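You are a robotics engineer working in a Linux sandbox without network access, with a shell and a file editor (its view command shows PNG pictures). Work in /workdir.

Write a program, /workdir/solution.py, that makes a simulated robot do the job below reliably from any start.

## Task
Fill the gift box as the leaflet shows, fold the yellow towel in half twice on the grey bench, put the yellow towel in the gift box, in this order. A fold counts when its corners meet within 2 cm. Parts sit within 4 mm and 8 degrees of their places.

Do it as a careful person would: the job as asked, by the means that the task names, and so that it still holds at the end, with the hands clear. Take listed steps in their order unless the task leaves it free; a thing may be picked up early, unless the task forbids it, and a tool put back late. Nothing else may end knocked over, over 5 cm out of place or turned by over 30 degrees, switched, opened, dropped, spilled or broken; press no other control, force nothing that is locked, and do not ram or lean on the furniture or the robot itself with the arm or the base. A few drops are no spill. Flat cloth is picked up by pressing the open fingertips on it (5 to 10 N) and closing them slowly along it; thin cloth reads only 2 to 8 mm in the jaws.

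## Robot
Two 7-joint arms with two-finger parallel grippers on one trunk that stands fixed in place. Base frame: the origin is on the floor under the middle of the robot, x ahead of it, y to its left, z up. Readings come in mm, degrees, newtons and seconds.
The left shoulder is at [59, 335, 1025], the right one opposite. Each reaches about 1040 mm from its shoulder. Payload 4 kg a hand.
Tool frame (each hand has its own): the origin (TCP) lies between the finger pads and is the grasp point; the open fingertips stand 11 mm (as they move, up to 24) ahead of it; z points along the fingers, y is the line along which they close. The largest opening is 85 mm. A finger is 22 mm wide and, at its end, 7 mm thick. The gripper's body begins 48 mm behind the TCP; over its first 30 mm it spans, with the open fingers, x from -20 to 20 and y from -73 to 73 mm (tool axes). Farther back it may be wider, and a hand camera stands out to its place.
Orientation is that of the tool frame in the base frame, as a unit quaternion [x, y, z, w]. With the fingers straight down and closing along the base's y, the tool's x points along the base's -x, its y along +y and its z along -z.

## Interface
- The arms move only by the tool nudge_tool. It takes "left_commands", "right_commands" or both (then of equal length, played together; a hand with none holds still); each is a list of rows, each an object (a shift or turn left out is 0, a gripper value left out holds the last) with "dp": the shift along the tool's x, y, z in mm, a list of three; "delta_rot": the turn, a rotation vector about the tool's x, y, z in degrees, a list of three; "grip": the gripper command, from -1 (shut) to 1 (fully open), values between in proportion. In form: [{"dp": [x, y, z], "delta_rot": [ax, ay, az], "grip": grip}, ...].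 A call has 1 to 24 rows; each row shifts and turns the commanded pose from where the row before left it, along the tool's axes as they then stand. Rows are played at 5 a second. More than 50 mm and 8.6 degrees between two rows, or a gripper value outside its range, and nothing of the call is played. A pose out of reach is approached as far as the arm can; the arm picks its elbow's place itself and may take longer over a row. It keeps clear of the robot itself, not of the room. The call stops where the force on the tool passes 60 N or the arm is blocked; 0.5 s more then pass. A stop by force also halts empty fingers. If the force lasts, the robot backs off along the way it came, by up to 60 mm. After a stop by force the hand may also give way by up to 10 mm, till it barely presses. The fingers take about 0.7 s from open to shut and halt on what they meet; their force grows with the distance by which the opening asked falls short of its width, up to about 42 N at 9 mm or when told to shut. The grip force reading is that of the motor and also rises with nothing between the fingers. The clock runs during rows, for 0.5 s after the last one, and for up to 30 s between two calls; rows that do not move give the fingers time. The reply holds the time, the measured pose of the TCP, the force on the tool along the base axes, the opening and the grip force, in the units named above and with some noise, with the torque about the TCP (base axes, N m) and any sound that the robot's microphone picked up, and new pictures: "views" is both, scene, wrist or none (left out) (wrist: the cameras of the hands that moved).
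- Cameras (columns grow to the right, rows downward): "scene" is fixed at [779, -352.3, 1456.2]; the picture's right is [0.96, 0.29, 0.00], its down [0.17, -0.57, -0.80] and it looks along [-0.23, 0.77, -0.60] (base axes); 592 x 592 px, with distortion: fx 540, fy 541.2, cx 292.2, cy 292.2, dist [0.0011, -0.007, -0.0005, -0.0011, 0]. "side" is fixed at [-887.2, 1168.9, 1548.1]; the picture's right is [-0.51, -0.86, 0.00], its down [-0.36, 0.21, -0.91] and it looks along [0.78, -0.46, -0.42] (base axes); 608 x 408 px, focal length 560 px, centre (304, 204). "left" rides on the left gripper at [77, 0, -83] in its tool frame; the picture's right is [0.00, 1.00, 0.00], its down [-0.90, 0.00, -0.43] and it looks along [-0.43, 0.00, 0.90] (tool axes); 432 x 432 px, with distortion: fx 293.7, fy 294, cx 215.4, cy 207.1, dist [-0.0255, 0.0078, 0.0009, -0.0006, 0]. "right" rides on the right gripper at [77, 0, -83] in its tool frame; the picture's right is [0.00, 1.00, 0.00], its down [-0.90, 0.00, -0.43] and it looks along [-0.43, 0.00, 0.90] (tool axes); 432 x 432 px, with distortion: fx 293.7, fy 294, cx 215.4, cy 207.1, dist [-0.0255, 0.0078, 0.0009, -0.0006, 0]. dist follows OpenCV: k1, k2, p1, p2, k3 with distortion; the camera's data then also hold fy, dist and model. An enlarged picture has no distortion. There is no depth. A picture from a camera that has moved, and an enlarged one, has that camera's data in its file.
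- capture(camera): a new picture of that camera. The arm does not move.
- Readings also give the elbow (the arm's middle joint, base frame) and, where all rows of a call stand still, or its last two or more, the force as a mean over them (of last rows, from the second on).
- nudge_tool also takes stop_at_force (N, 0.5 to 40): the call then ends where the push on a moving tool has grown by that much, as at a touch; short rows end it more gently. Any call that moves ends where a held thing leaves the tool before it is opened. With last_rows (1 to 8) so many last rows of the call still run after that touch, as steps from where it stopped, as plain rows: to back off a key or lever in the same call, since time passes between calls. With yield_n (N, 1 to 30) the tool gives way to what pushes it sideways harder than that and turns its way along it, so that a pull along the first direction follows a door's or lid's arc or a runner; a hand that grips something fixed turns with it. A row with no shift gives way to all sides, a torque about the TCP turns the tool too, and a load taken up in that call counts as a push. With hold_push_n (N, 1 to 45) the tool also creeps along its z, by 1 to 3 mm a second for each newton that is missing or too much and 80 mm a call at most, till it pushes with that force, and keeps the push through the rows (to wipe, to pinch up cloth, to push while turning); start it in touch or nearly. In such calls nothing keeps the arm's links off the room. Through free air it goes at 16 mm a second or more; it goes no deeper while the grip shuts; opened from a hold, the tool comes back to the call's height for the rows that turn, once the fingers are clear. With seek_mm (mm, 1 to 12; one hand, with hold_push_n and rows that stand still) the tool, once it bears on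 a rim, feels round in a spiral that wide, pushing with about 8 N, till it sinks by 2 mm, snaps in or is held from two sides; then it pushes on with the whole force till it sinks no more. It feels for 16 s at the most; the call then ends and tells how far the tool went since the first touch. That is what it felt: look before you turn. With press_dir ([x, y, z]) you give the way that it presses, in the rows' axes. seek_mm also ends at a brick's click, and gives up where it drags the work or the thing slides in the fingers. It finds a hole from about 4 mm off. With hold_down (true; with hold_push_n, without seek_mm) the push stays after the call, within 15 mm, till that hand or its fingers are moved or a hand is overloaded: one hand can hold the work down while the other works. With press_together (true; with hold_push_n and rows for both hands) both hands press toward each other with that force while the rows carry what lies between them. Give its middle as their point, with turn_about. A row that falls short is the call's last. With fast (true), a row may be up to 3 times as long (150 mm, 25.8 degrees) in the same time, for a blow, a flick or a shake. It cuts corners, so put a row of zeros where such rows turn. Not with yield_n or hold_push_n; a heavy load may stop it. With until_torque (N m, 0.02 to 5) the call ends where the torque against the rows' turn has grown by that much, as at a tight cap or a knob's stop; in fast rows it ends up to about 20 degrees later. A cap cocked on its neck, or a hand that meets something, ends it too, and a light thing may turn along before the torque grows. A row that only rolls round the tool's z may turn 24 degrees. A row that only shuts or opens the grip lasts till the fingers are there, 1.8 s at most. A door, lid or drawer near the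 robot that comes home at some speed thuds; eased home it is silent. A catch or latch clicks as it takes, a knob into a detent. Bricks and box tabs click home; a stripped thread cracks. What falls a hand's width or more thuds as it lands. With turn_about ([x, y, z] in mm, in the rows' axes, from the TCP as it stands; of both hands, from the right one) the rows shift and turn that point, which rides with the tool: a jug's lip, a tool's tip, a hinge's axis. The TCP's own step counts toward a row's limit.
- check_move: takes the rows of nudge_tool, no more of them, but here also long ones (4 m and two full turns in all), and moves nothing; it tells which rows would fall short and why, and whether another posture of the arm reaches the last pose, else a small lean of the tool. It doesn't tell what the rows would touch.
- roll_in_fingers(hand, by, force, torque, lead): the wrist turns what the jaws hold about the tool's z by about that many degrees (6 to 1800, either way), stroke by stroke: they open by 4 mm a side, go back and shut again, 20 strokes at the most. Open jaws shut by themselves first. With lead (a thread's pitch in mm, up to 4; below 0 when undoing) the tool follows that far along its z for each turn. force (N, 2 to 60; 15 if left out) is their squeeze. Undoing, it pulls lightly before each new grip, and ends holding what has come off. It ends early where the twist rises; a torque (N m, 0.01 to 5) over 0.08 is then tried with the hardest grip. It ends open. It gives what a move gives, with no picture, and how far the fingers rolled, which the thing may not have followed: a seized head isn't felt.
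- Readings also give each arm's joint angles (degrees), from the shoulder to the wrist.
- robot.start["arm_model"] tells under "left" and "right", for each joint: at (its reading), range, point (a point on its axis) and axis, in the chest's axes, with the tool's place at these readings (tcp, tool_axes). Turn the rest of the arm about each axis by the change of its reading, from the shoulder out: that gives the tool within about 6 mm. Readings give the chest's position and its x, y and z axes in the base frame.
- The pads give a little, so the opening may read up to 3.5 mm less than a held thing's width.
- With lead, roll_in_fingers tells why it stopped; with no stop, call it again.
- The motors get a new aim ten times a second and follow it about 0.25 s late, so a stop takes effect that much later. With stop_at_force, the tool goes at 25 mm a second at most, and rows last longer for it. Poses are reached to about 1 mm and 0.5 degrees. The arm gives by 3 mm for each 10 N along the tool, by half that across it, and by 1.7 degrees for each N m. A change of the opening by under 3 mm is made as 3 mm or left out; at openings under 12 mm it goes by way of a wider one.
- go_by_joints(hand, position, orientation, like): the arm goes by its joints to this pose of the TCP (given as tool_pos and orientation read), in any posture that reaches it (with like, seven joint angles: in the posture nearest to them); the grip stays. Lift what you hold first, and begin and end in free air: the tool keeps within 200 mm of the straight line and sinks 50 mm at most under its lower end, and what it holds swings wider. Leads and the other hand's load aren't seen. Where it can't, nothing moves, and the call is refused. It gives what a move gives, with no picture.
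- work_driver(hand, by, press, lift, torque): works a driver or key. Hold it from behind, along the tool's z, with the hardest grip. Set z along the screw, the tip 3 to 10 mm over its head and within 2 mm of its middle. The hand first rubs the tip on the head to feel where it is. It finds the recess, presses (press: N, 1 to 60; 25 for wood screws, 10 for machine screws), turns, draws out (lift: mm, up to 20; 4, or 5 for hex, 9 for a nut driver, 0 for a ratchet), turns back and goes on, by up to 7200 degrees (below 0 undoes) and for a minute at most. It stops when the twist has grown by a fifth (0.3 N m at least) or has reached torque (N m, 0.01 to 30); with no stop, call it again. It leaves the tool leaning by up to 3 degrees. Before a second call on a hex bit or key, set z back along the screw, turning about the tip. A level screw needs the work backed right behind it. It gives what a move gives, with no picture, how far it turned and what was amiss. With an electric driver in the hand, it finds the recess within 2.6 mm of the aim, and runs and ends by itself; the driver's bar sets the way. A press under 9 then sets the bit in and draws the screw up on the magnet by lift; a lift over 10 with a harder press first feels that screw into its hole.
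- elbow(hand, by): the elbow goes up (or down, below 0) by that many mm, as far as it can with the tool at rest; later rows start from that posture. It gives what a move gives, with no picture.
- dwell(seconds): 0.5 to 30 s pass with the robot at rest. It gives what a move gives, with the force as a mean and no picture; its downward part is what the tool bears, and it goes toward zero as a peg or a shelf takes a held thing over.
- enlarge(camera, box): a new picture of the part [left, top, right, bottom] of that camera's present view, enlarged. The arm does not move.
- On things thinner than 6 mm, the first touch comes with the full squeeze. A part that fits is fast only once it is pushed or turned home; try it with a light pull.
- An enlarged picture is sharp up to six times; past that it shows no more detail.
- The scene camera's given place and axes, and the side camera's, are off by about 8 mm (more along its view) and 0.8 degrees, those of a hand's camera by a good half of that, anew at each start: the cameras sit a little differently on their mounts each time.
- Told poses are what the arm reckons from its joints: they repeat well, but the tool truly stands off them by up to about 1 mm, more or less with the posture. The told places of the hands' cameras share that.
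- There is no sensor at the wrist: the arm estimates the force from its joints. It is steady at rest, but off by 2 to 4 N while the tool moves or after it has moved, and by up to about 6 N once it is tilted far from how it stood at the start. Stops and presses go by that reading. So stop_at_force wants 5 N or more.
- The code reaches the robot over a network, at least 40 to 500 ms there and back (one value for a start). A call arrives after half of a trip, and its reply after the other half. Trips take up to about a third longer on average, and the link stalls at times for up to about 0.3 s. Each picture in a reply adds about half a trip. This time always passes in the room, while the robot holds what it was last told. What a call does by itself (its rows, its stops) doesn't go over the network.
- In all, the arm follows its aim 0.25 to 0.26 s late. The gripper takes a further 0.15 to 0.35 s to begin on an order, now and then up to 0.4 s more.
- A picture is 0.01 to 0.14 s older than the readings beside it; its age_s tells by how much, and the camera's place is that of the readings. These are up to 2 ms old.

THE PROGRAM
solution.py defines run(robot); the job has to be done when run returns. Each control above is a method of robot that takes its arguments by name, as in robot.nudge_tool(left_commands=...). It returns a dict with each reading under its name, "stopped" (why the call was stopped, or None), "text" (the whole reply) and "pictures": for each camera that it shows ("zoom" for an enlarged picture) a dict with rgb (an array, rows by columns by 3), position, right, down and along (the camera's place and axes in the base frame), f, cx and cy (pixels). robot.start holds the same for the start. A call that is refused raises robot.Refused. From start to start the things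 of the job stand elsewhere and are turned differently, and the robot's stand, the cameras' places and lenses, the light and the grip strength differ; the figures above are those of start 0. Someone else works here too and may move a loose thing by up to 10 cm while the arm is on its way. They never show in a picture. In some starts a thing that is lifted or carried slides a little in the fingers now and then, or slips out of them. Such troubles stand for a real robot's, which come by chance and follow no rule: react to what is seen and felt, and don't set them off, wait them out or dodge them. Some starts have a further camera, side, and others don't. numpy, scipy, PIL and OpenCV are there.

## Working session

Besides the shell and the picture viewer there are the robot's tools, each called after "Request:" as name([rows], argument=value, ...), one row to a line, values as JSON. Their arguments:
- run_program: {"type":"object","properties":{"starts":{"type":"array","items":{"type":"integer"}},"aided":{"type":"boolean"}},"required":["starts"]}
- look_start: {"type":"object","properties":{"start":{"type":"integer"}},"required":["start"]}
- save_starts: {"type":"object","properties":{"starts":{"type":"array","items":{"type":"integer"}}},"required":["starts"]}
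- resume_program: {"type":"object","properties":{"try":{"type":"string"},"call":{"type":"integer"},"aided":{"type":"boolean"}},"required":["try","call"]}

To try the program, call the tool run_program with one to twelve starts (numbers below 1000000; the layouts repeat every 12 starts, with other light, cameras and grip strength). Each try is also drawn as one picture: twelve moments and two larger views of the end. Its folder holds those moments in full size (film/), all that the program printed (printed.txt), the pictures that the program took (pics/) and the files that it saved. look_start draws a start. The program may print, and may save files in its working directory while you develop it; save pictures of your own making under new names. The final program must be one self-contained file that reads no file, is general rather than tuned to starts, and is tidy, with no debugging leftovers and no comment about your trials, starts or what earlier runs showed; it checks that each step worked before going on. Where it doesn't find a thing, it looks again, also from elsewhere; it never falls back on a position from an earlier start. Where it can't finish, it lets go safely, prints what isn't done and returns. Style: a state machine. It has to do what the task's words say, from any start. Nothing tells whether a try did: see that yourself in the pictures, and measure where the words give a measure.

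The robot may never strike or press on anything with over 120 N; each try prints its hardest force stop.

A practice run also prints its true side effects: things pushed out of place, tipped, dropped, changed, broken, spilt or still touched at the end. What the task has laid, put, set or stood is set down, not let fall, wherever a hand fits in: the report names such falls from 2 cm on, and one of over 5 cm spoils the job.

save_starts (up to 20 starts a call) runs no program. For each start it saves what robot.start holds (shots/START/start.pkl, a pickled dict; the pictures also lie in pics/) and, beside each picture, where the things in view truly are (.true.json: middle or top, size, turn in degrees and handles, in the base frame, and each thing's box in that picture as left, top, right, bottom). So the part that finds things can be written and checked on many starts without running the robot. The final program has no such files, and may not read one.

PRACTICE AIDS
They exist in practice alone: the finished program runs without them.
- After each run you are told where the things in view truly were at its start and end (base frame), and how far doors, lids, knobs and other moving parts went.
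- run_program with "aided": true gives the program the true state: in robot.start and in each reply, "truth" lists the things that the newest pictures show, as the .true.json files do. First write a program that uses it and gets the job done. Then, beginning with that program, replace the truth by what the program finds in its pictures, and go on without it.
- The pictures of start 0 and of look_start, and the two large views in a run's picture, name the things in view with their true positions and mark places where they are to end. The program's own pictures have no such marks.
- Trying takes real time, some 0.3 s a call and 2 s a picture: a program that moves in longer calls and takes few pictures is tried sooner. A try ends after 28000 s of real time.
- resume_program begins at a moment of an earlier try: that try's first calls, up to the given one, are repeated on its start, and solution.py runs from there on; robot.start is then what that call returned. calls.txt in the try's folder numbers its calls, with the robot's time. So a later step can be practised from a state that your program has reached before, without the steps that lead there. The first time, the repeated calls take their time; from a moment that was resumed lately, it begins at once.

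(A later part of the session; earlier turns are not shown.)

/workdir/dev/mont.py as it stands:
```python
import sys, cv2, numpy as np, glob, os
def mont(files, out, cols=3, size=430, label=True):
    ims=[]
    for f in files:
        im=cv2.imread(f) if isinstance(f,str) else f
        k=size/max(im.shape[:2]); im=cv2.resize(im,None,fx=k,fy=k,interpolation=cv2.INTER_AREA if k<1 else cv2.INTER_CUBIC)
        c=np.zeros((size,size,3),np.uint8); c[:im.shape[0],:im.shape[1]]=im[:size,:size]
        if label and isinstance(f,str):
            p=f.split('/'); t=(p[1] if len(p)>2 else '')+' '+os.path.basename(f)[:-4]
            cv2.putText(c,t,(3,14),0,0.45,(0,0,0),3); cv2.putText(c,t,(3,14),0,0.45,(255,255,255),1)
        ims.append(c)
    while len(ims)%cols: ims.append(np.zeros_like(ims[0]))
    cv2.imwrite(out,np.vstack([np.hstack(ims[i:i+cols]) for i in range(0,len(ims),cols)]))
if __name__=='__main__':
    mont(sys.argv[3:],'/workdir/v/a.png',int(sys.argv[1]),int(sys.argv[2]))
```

Request:
run_program(starts=[0,1,3,7,10,11], aided=true)

```text
start 0: the program ran to its end; ended at 82 s after 51 calls; force stops 0; side effects: rally towel is still touched; picture: runs/007_start0/film.png
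truly, at the start (base frame, mm): gift box middle [738.0, 257.0, 758.0], turned 33.0 degrees; orange souvenir cup middle [350.0, 728.0, 780.0], turned -128.0 degrees; green sticker roll middle [271.0, 662.0, 772.0], turned -164.0 degrees; purple pin box middle [140.0, 599.0, 755.0], turned -57.0 degrees; pink bead box middle [412.0, 661.0, 770.0], turned -128.0 degrees; red face paint stick middle [474.0, 711.0, 749.0], turned 45.0 degrees; blue face paint stick middle [225.0, 592.0, 784.0], turned 169.0 degrees; black face paint stick middle [307.0, 552.0, 775.0], turned -155.0 degrees; teal face paint stick middle [289.0, 747.0, 784.0], turned -62.0 degrees; yellow towel middle [533.0, 498.0, 769.0], its own corners [[469.0, 410.0, 744.0], [542.0, 488.0, 742.0], [575.0, 604.0, 756.0], [504.0, 439.0, 800.0]], 16% lying open; grey bench top [912.0, 361.0, 740.0], turned -45.0 degrees; gift box top [779.0, 284.0, 744.0], turned 33.0 degrees; keepsake board middle [308.0, 689.0, 751.0], turned -45.0 degrees
truly, at the end (base frame, mm): gift box middle [738.0, 257.0, 758.0], turned 33.0 degrees; orange souvenir cup middle [350.0, 728.0, 780.0], turned -128.0 degrees; green sticker roll middle [271.0, 662.0, 772.0], turned -164.0 degrees; purple pin box middle [140.0, 599.0, 755.0], turned -57.0 degrees; pink bead box middle [412.0, 661.0, 770.0], turned -128.0 degrees; red face paint stick middle [474.0, 711.0, 749.0], turned 45.0 degrees; blue face paint stick middle [225.0, 592.0, 784.0], turned 169.0 degrees; black face paint stick middle [307.0, 552.0, 775.0], turned -155.0 degrees; teal face paint stick middle [289.0, 747.0, 784.0], turned -62.0 degrees; yellow towel middle [439.0, 596.0, 910.0], its own corners [[437.0, 578.0, 743.0], [432.0, 562.0, 988.0],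 [409.0, 655.0, 948.0], [489.0, 528.0, 743.0]], 12% lying open; grey bench top [912.0, 361.0, 740.0], turned -45.0 degrees; gift box top [779.0, 284.0, 744.0], turned 33.0 degrees; keepsake board middle [308.0, 689.0, 751.0], turned -45.0 degrees

start 1: the program ran to its end; ended at 92 s after 50 calls; force stops 0; side effects: rally towel is still touched; picture: runs/007_start1/film.png
truly, at the start (base frame, mm): gift box middle [783.0, 183.0, 758.0], turned -46.0 degrees; orange souvenir cup middle [462.0, 789.0, 760.0], turned -38.0 degrees; green sticker roll middle [330.0, 659.0, 772.0], turned 119.0 degrees; purple pin box middle [298.0, 603.0, 774.0], turned 140.0 degrees; pink bead box middle [378.0, 694.0, 779.0], turned -62.0 degrees; red face paint stick middle [367.0, 776.0, 775.0], turned -134.0 degrees; blue face paint stick middle [188.0, 590.0, 775.0], turned 135.0 degrees; black face paint stick middle [373.0, 600.0, 784.0], turned -135.0 degrees; teal face paint stick middle [290.0, 468.0, 775.0], turned -145.0 degrees; yellow towel middle [572.0, 416.0, 771.0], its own corners [[503.0, 330.0, 743.0], [582.0, 407.0, 743.0], [622.0, 511.0, 753.0], [535.0, 372.0, 808.0]], 17% lying open; grey bench top [948.0, 325.0, 740.0], turned -45.0 degrees; gift box top [817.0, 148.0, 744.0], turned -46.0 degrees; keepsake board middle [343.0, 633.0, 751.0], turned -45.0 degrees; leaflet middle [766.0, 615.0, 873.0], turned -48.0 degrees
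truly, at the end (base frame, mm): gift box middle [783.0, 183.0, 758.0], turned -46.0 degrees; orange souvenir cup middle [462.0, 789.0, 760.0], turned -38.0 degrees; green sticker roll middle [330.0, 659.0, 772.0], turned 119.0 degrees; purple pin box middle [298.0, 603.0, 774.0], turned 140.0 degrees; pink bead box middle [378.0, 694.0, 779.0], turned -62.0 degrees; red face paint stick middle [367.0, 776.0, 775.0], turned -134.0 degrees; blue face paint stick middle [188.0, 590.0, 775.0], turned 135.0 degrees; black face paint stick middle [373.0, 600.0, 784.0], turned -135.0 degrees; teal face paint stick middle [290.0, 468.0, 775.0], turned -145.0 degrees; yellow towel middle [522.0, 598.0, 1024.0], its own corners [[416.0, 493.0, 871.0], [544.0, 699.0, 1008.0], [553.0, 715.0, 1015.0], [389.0, 442.0, 1027.0]], 16% lying open; grey bench top [948.0, 325.0, 740.0], turned -45.0 degrees; gift box top [817.0, 148.0, 744.0], turned -46.0 degrees; leaflet middle [766.0, 615.0, 873.0], turned -48.0 degrees; keepsake board middle [343.0, 633.0, 751.0], turned -45.0 degrees

start 3: the program ran to its end; ended at 83 s after 50 calls; force stops 0; side effects: rally towel is still touched; picture: runs/007_start3/film.png
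truly, at the start (base frame, mm): gift box middle [767.0, 231.0, 758.0], turned 21.0 degrees; orange souvenir cup middle [382.0, 762.0, 780.0], turned 92.0 degrees; green sticker roll middle [293.0, 640.0, 772.0], turned 46.0 degrees; purple pin box middle [236.0, 613.0, 774.0], turned -42.0 degrees; pink bead box middle [419.0, 670.0, 779.0], turned -33.0 degrees; red face paint stick middle [259.0, 506.0, 775.0], turned -33.0 degrees; blue face paint stick middle [201.0, 679.0, 775.0], turned 160.0 degrees; black face paint stick middle [353.0, 682.0, 784.0], turned 58.0 degrees; teal face paint stick middle [209.0, 550.0, 775.0], turned -56.0 degrees; yellow towel middle [539.0, 490.0, 762.0], its own corners [[467.0, 407.0, 743.0], [553.0, 472.0, 743.0], [599.0, 587.0, 743.0], [392.0, 437.0, 743.0]], 29% lying open; grey bench top [912.0, 361.0, 740.0], turned -45.0 degrees; gift box top [813.0, 248.0, 744.0], turned 21.0 degrees; keepsake board middle [330.0, 666.0, 751.0], turned -42.0 degrees
truly, at the end (base frame, mm): gift box middle [767.0, 231.0, 758.0], turned 21.0 degrees; orange souvenir cup middle [382.0, 762.0, 780.0], turned 92.0 degrees; green sticker roll middle [293.0, 640.0, 772.0], turned 46.0 degrees; purple pin box middle [236.0, 613.0, 774.0], turned -42.0 degrees; pink bead box middle [419.0, 670.0, 779.0], turned -33.0 degrees; red face paint stick middle [259.0, 506.0, 775.0], turned -33.0 degrees; blue face paint stick middle [201.0, 679.0, 775.0], turned 160.0 degrees; black face paint stick middle [353.0, 682.0, 784.0], turned 58.0 degrees; teal face paint stick middle [209.0, 550.0, 775.0], turned -56.0 degrees; yellow towel middle [467.0, 578.0, 945.0], its own corners [[441.0, 509.0, 743.0], [342.0, 445.0, 1084.0], [465.0, 590.0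, 1091.0], [555.0, 539.0, 804.0]], 10% lying open; grey bench top [912.0, 361.0, 740.0], turned -45.0 degrees; gift box top [813.0, 248.0, 744.0], turned 21.0 degrees; keepsake board middle [330.0, 666.0, 751.0], turned -42.0 degrees; leaflet middle [786.0, 657.0, 873.0], turned -46.0 degrees

start 7: the program ran to its end; ended at 107 s after 50 calls; force stops 0; side effects: rally towel is still touched; picture: runs/007_start7/film.png
truly, at the start (base frame, mm): gift box middle [801.0, 200.0, 758.0], turned 21.0 degrees; orange souvenir cup middle [403.0, 741.0, 780.0], turned 19.0 degrees; green sticker roll middle [260.0, 683.0, 772.0], turned 124.0 degrees; purple pin box middle [241.0, 570.0, 774.0], turned 32.0 degrees; pink bead box middle [266.0, 771.0, 762.0], turned -60.0 degrees; red face paint stick middle [342.0, 694.0, 784.0], turned 150.0 degrees; blue face paint stick middle [366.0, 618.0, 784.0], turned 99.0 degrees; black face paint stick middle [458.0, 719.0, 784.0], turned 56.0 degrees; teal face paint stick middle [319.0, 797.0, 775.0], turned 48.0 degrees; yellow towel middle [573.0, 432.0, 770.0], its own corners [[514.0, 338.0, 743.0], [583.0, 424.0, 742.0], [613.0, 537.0, 754.0], [545.0, 387.0, 810.0]], 17% lying open; grey bench top [912.0, 361.0, 740.0], turned -45.0 degrees; gift box top [846.0, 217.0, 744.0], turned 21.0 degrees; keepsake board middle [326.0, 662.0, 751.0], turned -41.0 degrees
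truly, at the end (base frame, mm): gift box middle [801.0, 200.0, 758.0], turned 21.0 degrees; orange souvenir cup middle [403.0, 741.0, 780.0], turned 19.0 degrees; green sticker roll middle [260.0, 683.0, 772.0], turned 124.0 degrees; purple pin box middle [241.0, 570.0, 774.0], turned 32.0 degrees; pink bead box middle [266.0, 771.0, 762.0], turned -60.0 degrees; red face paint stick middle [342.0, 694.0, 784.0], turned 150.0 degrees; blue face paint stick middle [366.0, 618.0, 784.0], turned 99.0 degrees; black face paint stick middle [458.0, 719.0, 784.0], turned 56.0 degrees; teal face paint stick middle [319.0, 797.0, 775.0], turned 48.0 degrees; yellow towel middle [529.0, 593.0, 1024.0], its own corners [[389.0, 450.0, 1042.0], [543.0, 659.0, 1051.0], [557.0, 663.0, 1022.0], [415.0, 473.0, 889.0]], 19% lying open; grey bench top [912.0, 361.0, 740.0], turned -45.0 degrees; gift box top [846.0, 217.0, 744.0], turned 21.0 degrees; leaflet middle [811.0, 645.0, 873.0], turned -44.0 degrees; keepsake board middle [326.0, 662.0, 751.0], turned -41.0 degrees

start 10: the program ran to its end; ended at 90 s after 50 calls; force stops 0; side effects: rally towel is still touched; picture: runs/007_start10/film.png
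truly, at the start (base frame, mm): gift box middle [808.0, 240.0, 758.0], turned 45.0 degrees; orange souvenir cup middle [256.0, 867.0, 760.0], turned 40.0 degrees; green sticker roll middle [230.0, 715.0, 772.0], turned -43.0 degrees; purple pin box middle [277.0, 582.0, 769.0], turned -12.0 degrees; pink bead box middle [276.0, 765.0, 779.0], turned -43.0 degrees; red face paint stick middle [233.0, 647.0, 784.0], turned 26.0 degrees; blue face paint stick middle [314.0, 684.0, 784.0], turned 42.0 degrees; black face paint stick middle [279.0, 480.0, 775.0], turned 17.0 degrees; teal face paint stick middle [139.0, 621.0, 775.0], turned 68.0 degrees; yellow towel middle [487.0, 526.0, 766.0], its own corners [[408.0, 451.0, 743.0], [499.0, 510.0, 743.0], [544.0, 625.0, 743.0], [431.0, 536.0, 803.0]], 23% lying open; grey bench top [877.0, 396.0, 740.0], turned -45.0 degrees; gift box top [843.0, 275.0, 744.0], turned 45.0 degrees; keepsake board middle [279.0, 717.0, 751.0], turned -43.0 degrees
truly, at the end (base frame, mm): gift box middle [808.0, 240.0, 758.0], turned 45.0 degrees; orange souvenir cup middle [256.0, 867.0, 760.0], turned 40.0 degrees; green sticker roll middle [230.0, 715.0, 772.0], turned -43.0 degrees; purple pin box middle [277.0, 582.0, 769.0], turned -12.0 degrees; pink bead box middle [276.0, 765.0, 779.0], turned -43.0 degrees; red face paint stick middle [233.0, 647.0, 784.0], turned 26.0 degrees; blue face paint stick middle [314.0, 684.0, 784.0], turned 42.0 degrees; black face paint stick middle [279.0, 480.0, 775.0], turned 17.0 degrees; teal face paint stick middle [139.0, 621.0, 775.0], turned 68.0 degrees; yellow towel middle [628.0, 680.0, 909.0], its own corners [[608.0, 663.0, 743.0], [575.0, 672.0, 1045.0], [545.0, 696.0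, 923.0], [653.0, 571.0, 743.0]], 13% lying open; grey bench top [877.0, 396.0, 740.0], turned -45.0 degrees; gift box top [843.0, 275.0, 744.0], turned 45.0 degrees; leaflet middle [753.0, 679.0, 873.0], turned -43.0 degrees; keepsake board middle [279.0, 717.0, 751.0], turned -43.0 degrees

start 11: the program ran to its end; ended at 86 s after 51 calls; force stops 1, the hardest at 64 N; side effects: none; picture: runs/007_start11/film.png
truly, at the start (base frame, mm): gift box middle [779.0, 220.0, 758.0], turned -64.0 degrees; orange souvenir cup middle [392.0, 849.0, 760.0], turned -36.0 degrees; green sticker roll middle [289.0, 659.0, 772.0], turned 95.0 degrees; purple pin box middle [184.0, 628.0, 774.0], turned 23.0 degrees; pink bead box middle [306.0, 739.0, 779.0], turned 66.0 degrees; red face paint stick middle [282.0, 524.0, 775.0], turned 168.0 degrees; blue face paint stick middle [227.0, 738.0, 749.0], turned -135.0 degrees; black face paint stick middle [339.0, 587.0, 775.0], turned 5.0 degrees; teal face paint stick middle [198.0, 572.0, 775.0], turned -67.0 degrees; yellow towel middle [626.0, 504.0, 764.0], its own corners [[586.0, 402.0, 743.0], [643.0, 500.0, 743.0], [635.0, 616.0, 743.0], [537.0, 401.0, 743.0]], 26% lying open; grey bench top [912.0, 361.0, 740.0], turned -45.0 degrees; gift box top [801.0, 176.0, 744.0], turned -64.0 degrees; keepsake board middle [308.0, 668.0, 751.0], turned -45.0 degrees
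truly, at the end (base frame, mm): gift box middle [779.0, 220.0, 758.0], turned -64.0 degrees; orange souvenir cup middle [392.0, 849.0, 760.0], turned -36.0 degrees; green sticker roll middle [307.0, 663.0, 772.0], turned 94.0 degrees; purple pin box middle [184.0, 628.0, 774.0], turned 23.0 degrees; pink bead box middle [306.0, 739.0, 779.0], turned 66.0 degrees; red face paint stick middle [282.0, 524.0, 775.0], turned 168.0 degrees; blue face paint stick middle [227.0, 738.0, 749.0], turned -135.0 degrees; black face paint stick middle [365.0, 608.0, 750.0], turned -49.0 degrees; teal face paint stick middle [198.0, 572.0, 775.0], turned -67.0 degrees; yellow towel middle [627.0, 503.0, 763.0], its own corners [[596.0, 397.0, 746.0], [643.0, 500.0, 743.0], [636.0, 617.0, 743.0], [539.0, 391.0, 743.0]], 27% lying open; grey bench top [912.0, 361.0, 740.0], turned -45.0 degrees; gift box top [801.0, 176.0, 744.0], turned -64.0 degrees; leaflet middle [815.0, 628.0, 873.0], turned -48.0 degrees; keepsake board middle [308.0, 668.0, 751.0], turned -45.0 degrees
```

```bash
cd /workdir; dev/lg 007 corners; grep corners runs/007_start3/log.txt | sed 's/\.0\b//g; s/, /,/g'; python3 dev/mont.py 8 200 $(for s in 0 1 3 7 10 11; do d=runs/007_start$s; z=($(ls $d/pics/*.png | tail -n +5)); for i in 0 4 5 6 13 16 17 18; do echo ${z[$i]:-start0/pics/000_side.png}; done; done)
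```

```text
== runs/007_start0
[4 15.8] w 6.4
[9 34.7] tip [-34.6,647.9,881.5]
[9 34.7] length 386.9
[15 40.5] w 8.1
[26 57.7]   ! ['left hand out of reach,approached as far as the arm can: row 6 (row 6: joint 6,7 at its end (1 is at the shoulder); short by 2 mm and 4 degrees)']
[28 59.3]   ! ['left hand out of reach,approached as far as the arm can: row 5 (row 5: joint 6,7 at its end (1 is at the shoulder); short by 2 mm and 4 degrees)']
[30 60.4]   ! ['left hand out of reach,approached as far as the arm can: row 2 (row 2: joint 6,7 at its end (1 is at the shoulder); short by 2 mm and 7 degrees)']
[32 61.5]   ! ['left hand out of reach,approached as far as the arm can: row 2 (row 2: joint 6,7 at its end (1 is at the shoulder); short by 2 mm and 5 degrees)']
[34 62.5]   ! ['left hand out of reach,approached as far as the arm can: row 2 (row 2: joint 6,7 at its end (1 is at the shoulder); short by 3 mm and 7 degrees)']
[36 63.7]   ! ['left hand out of reach,approached as far as the arm can: row 2 (row 2: joint 6,7 at its end (1 is at the shoulder); short by 2 mm and 5 degrees)']
[38 66.6]   ! ['left hand out of reach,approached as far as the arm can: row 11 (row 11: joint 6,7 at its end (1 is at the shoulder); short by 2 mm and 3 degrees)']
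[46 72.8] w 0
[46 72.8] S 156.9
[46 72.8] left az -25.5
[48 80.3]   ! ['stops so far: 1']
[49 80.3] F [1,0.4,0.5] [-1.3,-3,-1.3]
[50 81.6]   ! ['right hand out of reach,approached as far as the arm can: row 3 (row 3: the arm would meet the other arm; short by 21 mm and 1 degrees)','stops so far: 1']
[51 81.6] real 351.8
== runs/007_start1
[4 14.8] w 5.2
[9 34.4] tip [71.6,647.8,852.3]
[9 34.4] length 411.8
[15 44] w 5.2
[17 51.6]   ! ['left hand out of reach,approached as far as the arm can: row 11 (row 11: joint 5,6 at its end (1 is at the shoulder); short by 7 mm and 1 degrees)']
[26 63.3]   ! ['left hand out of reach,approached as far as the arm can: row 3 (row 3: joint 6,7 at its end (1 is at the shoulder); short by 4 mm and 7 degrees)']
[28 65.3]   ! ['left hand out of reach,approached as far as the arm can: row 2 (row 2: joint 6,7 at its end (1 is at the shoulder); short by 2 mm and 3 degrees)']
[30 67.6]   ! ['left hand out of reach,approached as far as the arm can: row 4 (row 4: joint 6,7 at its end (1 is at the shoulder); short by 2 mm and 5 degrees)']
[32 69.4]   ! ['left hand out of reach,approached as far as the arm can: row 2 (row 2: joint 6,7 at its end (1 is at the shoulder); short by 3 mm and 6 degrees)']
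[34 71.1]   ! ['left hand out of reach,approached as far as the arm can: row 2 (row 2: joint 6,7 at its end (1 is at the shoulder); short by 3 mm and 8 degrees)']
[36 72.9]   ! ['left hand out of reach,approached as far as the arm can: row 2 (row 2: joint 6,7 at its end (1 is at the shoulder); short by 2 mm and 5 degrees)']
[38 75.3]   ! ['left hand out of reach,approached as far as the arm can: row 5 (row 5: joint 6,7 at its end (1 is at the shoulder); short by 2 mm and 4 degrees)']
[46 85] w 2.9
[46 85] S 388.1
[46 85] left az 128
[47 87.2]   ! ['left hand out of reach,approached as far as the arm can: row 4 (row 4: joint 6,7 at its end (1 is at the shoulder); short by 8 mm and 2 degrees)']
[48 87.2] F [-2,-2.4,-0.4] [2.3,0.3,0.7]
[49 91.2]   ! ['right hand out of reach,approached as far as the arm can: row 11 (row 11: the arm would meet the other arm; short by 28 mm and 4 degrees)']
[50 91.2] real 330.7
== runs/007_start10
[4 14.6] w 2.9
[9 38.6] tip [46.7,703.6,838]
[9 38.6] length 430.9
[15 45.4] w 6.5
[17 52.9]   ! ['left hand out of reach,approached as far as the arm can: row 12 (row 12: joint 5,6 at its end (1 is at the shoulder); short by 6 mm and 1 degrees)']
[26 64.4]   ! ['left hand out of reach,approached as far as the arm can: row 4 (row 4: joint 6,7 at its end (1 is at the shoulder); short by 2 mm and 4 degrees)']
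[28 66]   ! ['left hand out of reach,approached as far as the arm can: row 2 (row 2: joint 6,7 at its end (1 is at the shoulder); short by 3 mm and 3 degrees)']
[30 67.6]   ! ['left hand out of reach,approached as far as the arm can: row 2 (row 2: joint 6,7 at its end (1 is at the shoulder); short by 2 mm and 4 degrees)']
[32 69.1]   ! ['left hand out of reach,approached as far as the arm can: row 2 (row 2: joint 6,7 at its end (1 is at the shoulder); short by 2 mm and 6 degrees)']
[34 70.7]   ! ['left hand out of reach,approached as far as the arm can: row 2 (row 2: joint 6,7 at its end (1 is at the shoulder); short by 3 mm and 8 degrees)']
[36 72.2]   ! ['left hand out of reach,approached as far as the arm can: row 2 (row 2: joint 6,7 at its end (1 is at the shoulder); short by 2 mm and 5 degrees)']
[38 75]   ! ['left hand out of reach,approached as far as the arm can: row 8 (row 8: joint 6,7 at its end (1 is at the shoulder); short by 2 mm and 3 degrees)']
[46 83] w 0
[46 83] S 367.6
[46 83] left az 35.9
[47 87.4]   ! ['right hand out of reach,approached as far as the arm can: row 14 (row 14: the arm would meet the other arm; short by 5 mm and 1 degrees)']
[48 87.4] F [0,-1.7,-0.5] [-0.8,-1,-1.4]
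[49 89.2]   ! ['right hand out of reach,approached as far as the arm can: row 3 (row 3: the arm would meet the other arm; short by 25 mm and 2 degrees)']
[50 89.2] real 324.3
== runs/007_start11
[4 12.9] w 0
[9 32.4] tip [792.9,1239.9,-343.2]
[9 32.4] length 1846.5
[10 34.5]   ! ['the left wrist leant on something,up to 31 N','stops so far: 1']
[12 35.8]   ! ['the left wrist leant on something,up to 61 N','hardest press of base,trunk or arm so far: 55 N','stops so far: 2']
[14 37.7]   ! ['the left wrist leant on something,up to 18 N','hardest press of base,trunk or arm so far: 55 N','stops so far: 2']
[15 37.7] w 0
[16 41.6]   ! ['the left wrist leant on something,up to 12 N','hardest press of base,trunk or arm so far: 55 N','stops so far: 2']
[17 44.5]   ! ['left hand out of reach,approached as far as the arm can: row 11 (row 11: joint 6 at its end (1 is at the shoulder); short by 5 mm and 1 degrees)','hardest press of base,trunk or arm so
[19 46.6]   ! ['hardest press of base,trunk or arm so far: 55 N','stops so far: 2']
[20 48.5]   ! ['hardest press of base,trunk or arm so far: 55 N','stops so far: 2']
[21 49.6]   ! ['hardest press of base,trunk or arm so far: 55 N','stops so far: 2']
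[22 50.8]   ! ['hardest press of base,trunk or arm so far: 55 N','stops so far: 2']
[23 52]   ! ['hardest press of base,trunk or arm so far: 55 N','stops so far: 2']
[24 53.1]   ! ['hardest press of base,trunk or arm so far: 55 N','stops so far: 2']
[26 55.1]   ! ['left hand out of reach,approached as far as the arm can: row 5 (row 5: joint 6,7 at its end (1 is at the shoulder); short by 4 mm and 4 degrees)','hardest press of base,trunk or arm so
[28 56.8]   ! ['left hand out of reach,approached as far as the arm can: row 3 (row 3: joint 6,7 at its end (1 is at the shoulder); short by 3 mm and 3 degrees)','hardest press of base,trunk or arm so
[30 58.2]   ! ['left hand out of reach,approached as far as the arm can: row 2 (row 2: joint 6,7 at its end (1 is at the shoulder); short by 3 mm and 8 degrees)','hardest press of base,trunk or arm so
[32 59.6]   ! ['left hand out of reach,approached as far as the arm can: row 2 (row 2: joint 6,7 at its end (1 is at the shoulder); short by 3 mm and 6 degrees)','hardest press of base,trunk or arm so
[34 61]   ! ['left hand out of reach,approached as far as the arm can: row 2 (row 2: joint 6,7 at its end (1 is at the shoulder); short by 3 mm and 7 degrees)','hardest press of base,trunk or arm so f
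[36 62.3]   ! ['left hand out of reach,approached as far as the arm can: row 2 (row 2: joint 6,7 at its end (1 is at the shoulder); short by 2 mm and 5 degrees)','hardest press of base,trunk or arm so
[38 66.5]   ! ['left hand out of reach,approached as far as the arm can: row 16 (row 16: joint 6,7 at its end (1 is at the shoulder); short by 2 mm and 3 degrees)','hardest press of base,trunk or arm 
[39 68.2]   ! ['hardest press of base,trunk or arm so far: 55 N','stops so far: 2']
[41 70.7]   ! ['hardest press of base,trunk or arm so far: 55 N','stops so far: 2']
[43 72]   ! ['hardest press of base,trunk or arm so far: 55 N','stops so far: 3,the hardest at 64 N']
[45 73.7]   ! ['hardest press of base,trunk or arm so far: 55 N','stops so far: 3,the hardest at 64 N']
[46 73.7] w 0
[46 73.7] S 473.2
[46 73.7] left az -120
[47 78.9]   ! ['hardest press of base,trunk or arm so far: 55 N','stops so far: 3,the hardest at 64 N']
[48 81.4]   ! ['left hand out of reach,approached as far as the arm can: row 6 (row 6: joint 5,6 at its end (1 is at the shoulder); short by 10 mm and 5 degrees)','hardest press of base,trunk or arm s
[49 81.4] F [-0.8,-2.3,0.2] [-1,-1.2,-4.2]
[50 85.9]   ! ['left hand out of reach,approached as far as the arm can: row 6 (row 6: joint 4 at its end (1 is at the shoulder); short by 14 mm and 3 degrees)','hardest press of base,trunk or arm so 
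[51 85.9] real 152.9
== runs/007_start3
[4 15.1] w 3.9
[9 34.5] tip [36.5,686.8,861.1]
[9 34.5] length 404.5
[15 41.1] w 2.9
[26 59.4]   ! ['left hand out of reach,approached as far as the arm can: row 6 (row 6: joint 6,7 at its end (1 is at the shoulder); short by 2 mm and 7 degrees)']
[28 60.8]   ! ['left hand out of reach,approached as far as the arm can: row 2 (row 2: joint 6,7 at its end (1 is at the shoulder); short by 2 mm and 4 degrees)']
[30 62.1]   ! ['left hand out of reach,approached as far as the arm can: row 2 (row 2: joint 6,7 at its end (1 is at the shoulder); short by 2 mm and 8 degrees)']
[32 63.5]   ! ['left hand out of reach,approached as far as the arm can: row 2 (row 2: joint 6,7 at its end (1 is at the shoulder); short by 2 mm and 6 degrees)']
[34 64.9]   ! ['left hand out of reach,approached as far as the arm can: row 2 (row 2: joint 6,7 at its end (1 is at the shoulder); short by 3 mm and 7 degrees)']
[36 66.2]   ! ['left hand out of reach,approached as far as the arm can: row 2 (row 2: joint 6,7 at its end (1 is at the shoulder); short by 2 mm and 5 degrees)']
[38 68.6]   ! ['left hand out of reach,approached as far as the arm can: row 7 (row 7: joint 6,7 at its end (1 is at the shoulder); short by 3 mm and 3 degrees)']
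[46 75.7] w 2.9
[46 75.7] S 256.8
[46 75.7] left az 54.1
[47 79.7]   ! ['stops so far: 1']
[48 79.7] F [-0.5,1.9,-0.8] [-1.4,0.5,0.8]
[49 82.7]   ! ['right hand out of reach,approached as far as the arm can: row 4 (row 4: the arm would meet the other arm; short by 20 mm and 3 degrees)','stops so far: 1']
[50 82.7] real 295.3
== runs/007_start7
[4 16.1] w 2.4
[9 47.6] tip [51.8,664.2,831.4]
[9 47.6] length 436.3
[15 57.6] w 6.5
[17 65]   ! ['left hand out of reach,approached as far as the arm can: row 11 (row 11: joint 5,6 at its end (1 is at the shoulder); short by 7 mm and 1 degrees)']
[26 77.4]   ! ['left hand out of reach,approached as far as the arm can: row 3 (row 3: joint 6,7 at its end (1 is at the shoulder); short by 4 mm and 7 degrees)']
[28 79.2]   ! ['left hand out of reach,approached as far as the arm can: row 2 (row 2: joint 6,7 at its end (1 is at the shoulder); short by 2 mm and 3 degrees)']
[30 81.5]   ! ['left hand out of reach,approached as far as the arm can: row 4 (row 4: joint 6,7 at its end (1 is at the shoulder); short by 2 mm and 5 degrees)']
[32 83.2]   ! ['left hand out of reach,approached as far as the arm can: row 2 (row 2: joint 6,7 at its end (1 is at the shoulder); short by 3 mm and 6 degrees)']
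[34 85]   ! ['left hand out of reach,approached as far as the arm can: row 2 (row 2: joint 6,7 at its end (1 is at the shoulder); short by 3 mm and 8 degrees)']
[36 86.7]   ! ['left hand out of reach,approached as far as the arm can: row 2 (row 2: joint 6,7 at its end (1 is at the shoulder); short by 2 mm and 5 degrees)']
[38 89.7]   ! ['left hand out of reach,approached as far as the arm can: row 8 (row 8: joint 6,7 at its end (1 is at the shoulder); short by 2 mm and 3 degrees)']
[46 99.9] w 4.1
[46 99.9] S 391.1
[46 99.9] left az 55.8
[47 103.6]   ! ['left hand out of reach,approached as far as the arm can: row 10 (row 10: joint 6,7 at its end (1 is at the shoulder); short by 20 mm and 0 degrees)']
[48 103.6] F [-0.3,-0.8,0.3] [0.4,-1.7,2.5]
[49 106.6]   ! ['right hand out of reach,approached as far as the arm can: row 7 (row 7: the arm would meet the other arm; short by 24 mm and 3 degrees)']
[50 106.6] real 375.2
[0 0] corners [[42,618,743],[57,725,743],[8,839,743],[-32,586,743]] 0.3 808
[5 20.4] corners [[109,636,1157],[69,682,854],[49,695,826],[101,634,1106]] 0.1 1256
[6 33.1] corners [[112,639,1157],[66,669,854],[45,680,826],[104,636,1107]] 0.1 1256
[8 34.5] corners [[112,638,1158],[68,668,854],[45,680,827],[105,635,1107]] 0.1 1257
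[13 38.5] corners [[112,639,1158],[64,667,855],[42,677,827],[104,636,1107]] 0.1 1256
[18 48.5] corners [[83,600,893],[65,701,972],[19,637,1222],[45,703,965]] 0.1 1255
[21 53.5] corners [[45,696,803],[45,708,970],[25,633,1223],[33,686,931]] 0.1 1254
[22 54.6] corners [[44,692,803],[45,705,970],[25,633,1223],[37,664,931]] 0.1 1254
[23 55.8] corners [[39,687,803],[43,704,970],[25,633,1223],[36,653,931]] 0.1 1254
[24 57] corners [[44,696,803],[44,707,970],[25,633,1223],[33,687,931]] 0.1 1254
[25 57] corners [[45,695,803],[43,708,970],[25,633,1223],[34,690,931]] 0.1 1254
[27 59.4] corners [[39,685,799],[37,700,966],[39,622,1219],[38,653,927]] 0.1 1250
[29 60.8] corners [[38,687,798],[34,700,966],[40,622,1218],[31,675,925]] 0.1 1249
[31 62.1] corners [[36,682,798],[33,695,965],[40,620,1217],[33,666,924]] 0.1 1248
[33 63.5] corners [[36,682,796],[33,697,964],[42,619,1215],[31,673,924]] 0.1 1247
[35 64.9] corners [[35,684,795],[30,695,962],[44,618,1214],[28,668,922]] 0.1 1246
[37 66.2] corners [[30,682,793],[26,694,961],[45,617,1211],[26,670,921]] 0.1 1244
[40 70.3] corners [[33,684,790],[25,694,958],[47,615,1208],[29,664,917]] 0.1 1241
[44 73.8] corners [[52,733,792],[41,703,956],[40,617,1208],[18,754,927]] 0.1 1241
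[46 75.7] corners [[43,725,790],[29,684,957],[43,616,1208],[18,741,923]] 0.1 1241
[48 79.7] corners [[4,734,743],[-8,582,1067],[-4,711,1132],[20,728,843]] 0.1 1170
[50 82.7] corners [[-47,672,743],[-73,556,1084],[-88,746,1091],[4,776,801]] 0.1 1121
```

View /workdir/v/a.png

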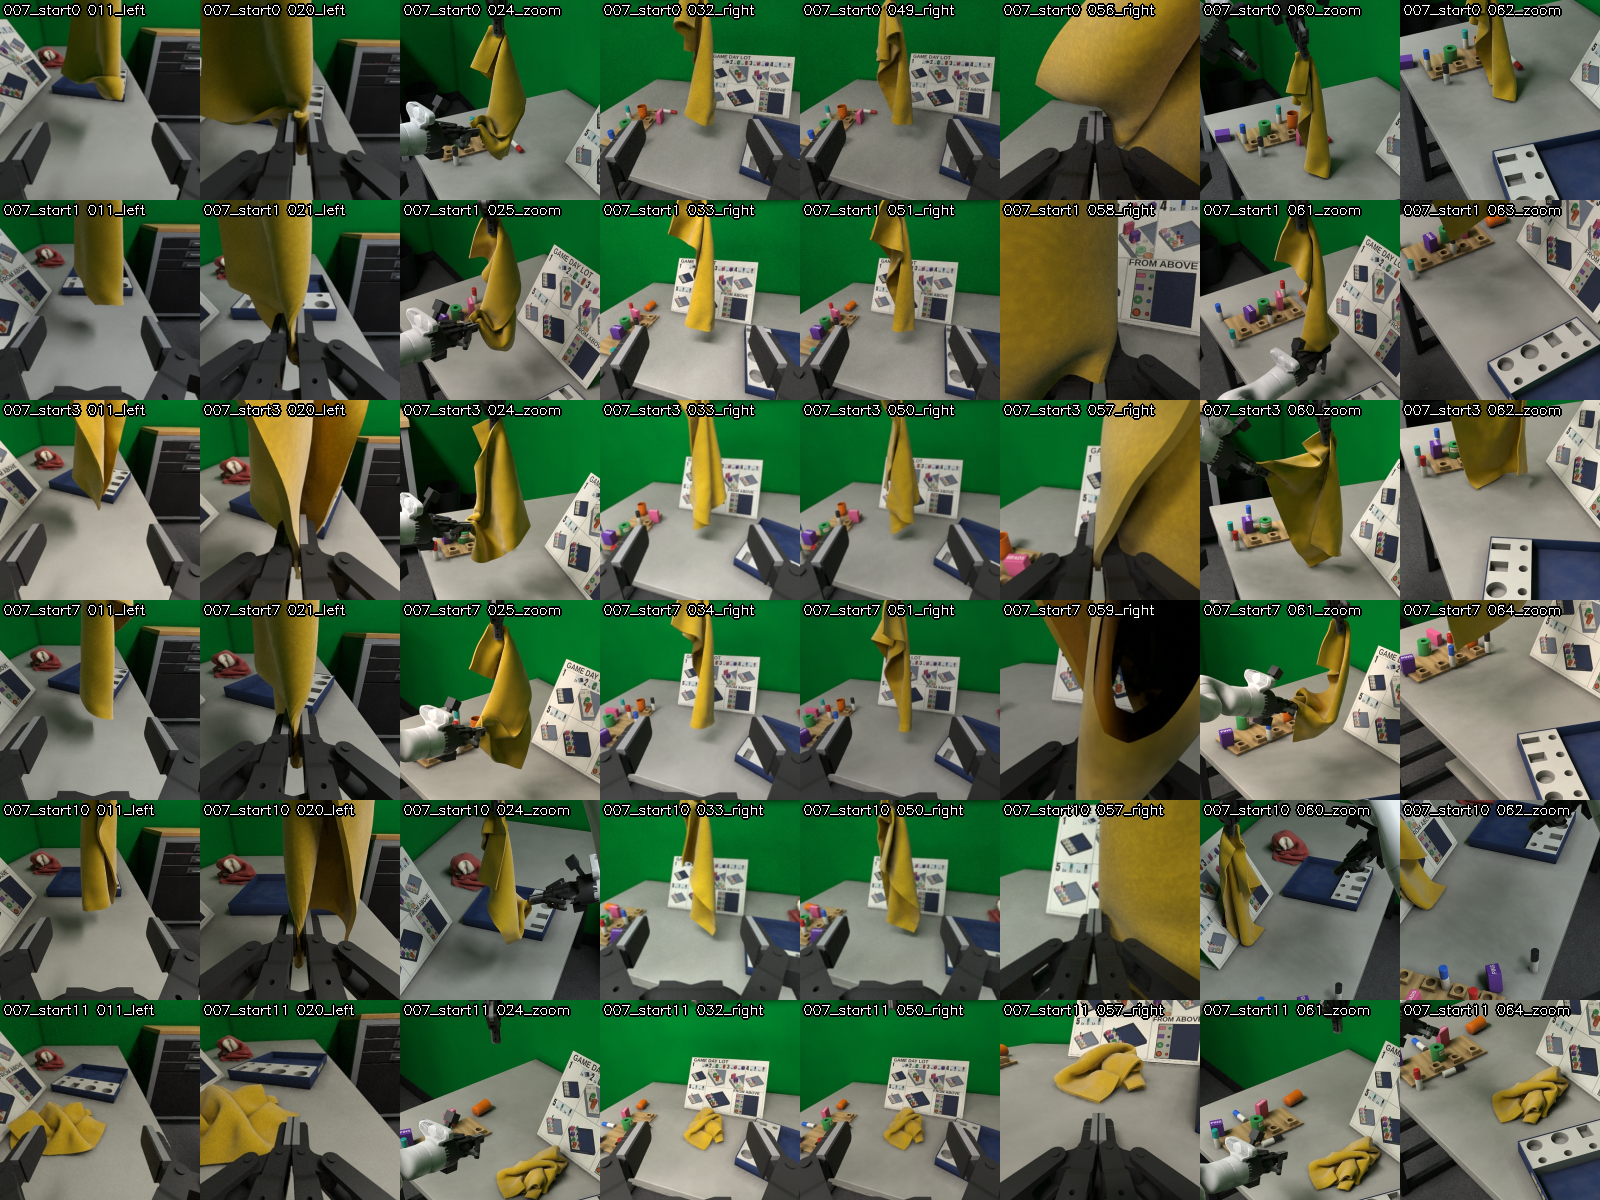

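```bash
cd /workdir; ls; ls dev; wc -l dev/*.py
```

```text
__pycache__
dev
pics
runs
shots
solution.py
start0
v
base0.py
d_exp.py
d_rec.py
e1.py
e2.py
e3.py
e4.py
e5.py
lg
m_geo.py
m_kin.py
m_out.py
m_rig.py
mk
mont.py
t_kin.py
   63 dev/base0.py
   45 dev/d_exp.py
   40 dev/d_rec.py
   19 dev/e1.py
   24 dev/e2.py
   46 dev/e3.py
  104 dev/e4.py
   78 dev/e5.py
  106 dev/m_geo.py
   93 dev/m_kin.py
   65 dev/m_out.py
  174 dev/m_rig.py
   15 dev/mont.py
   15 dev/t_kin.py
  887 total
```

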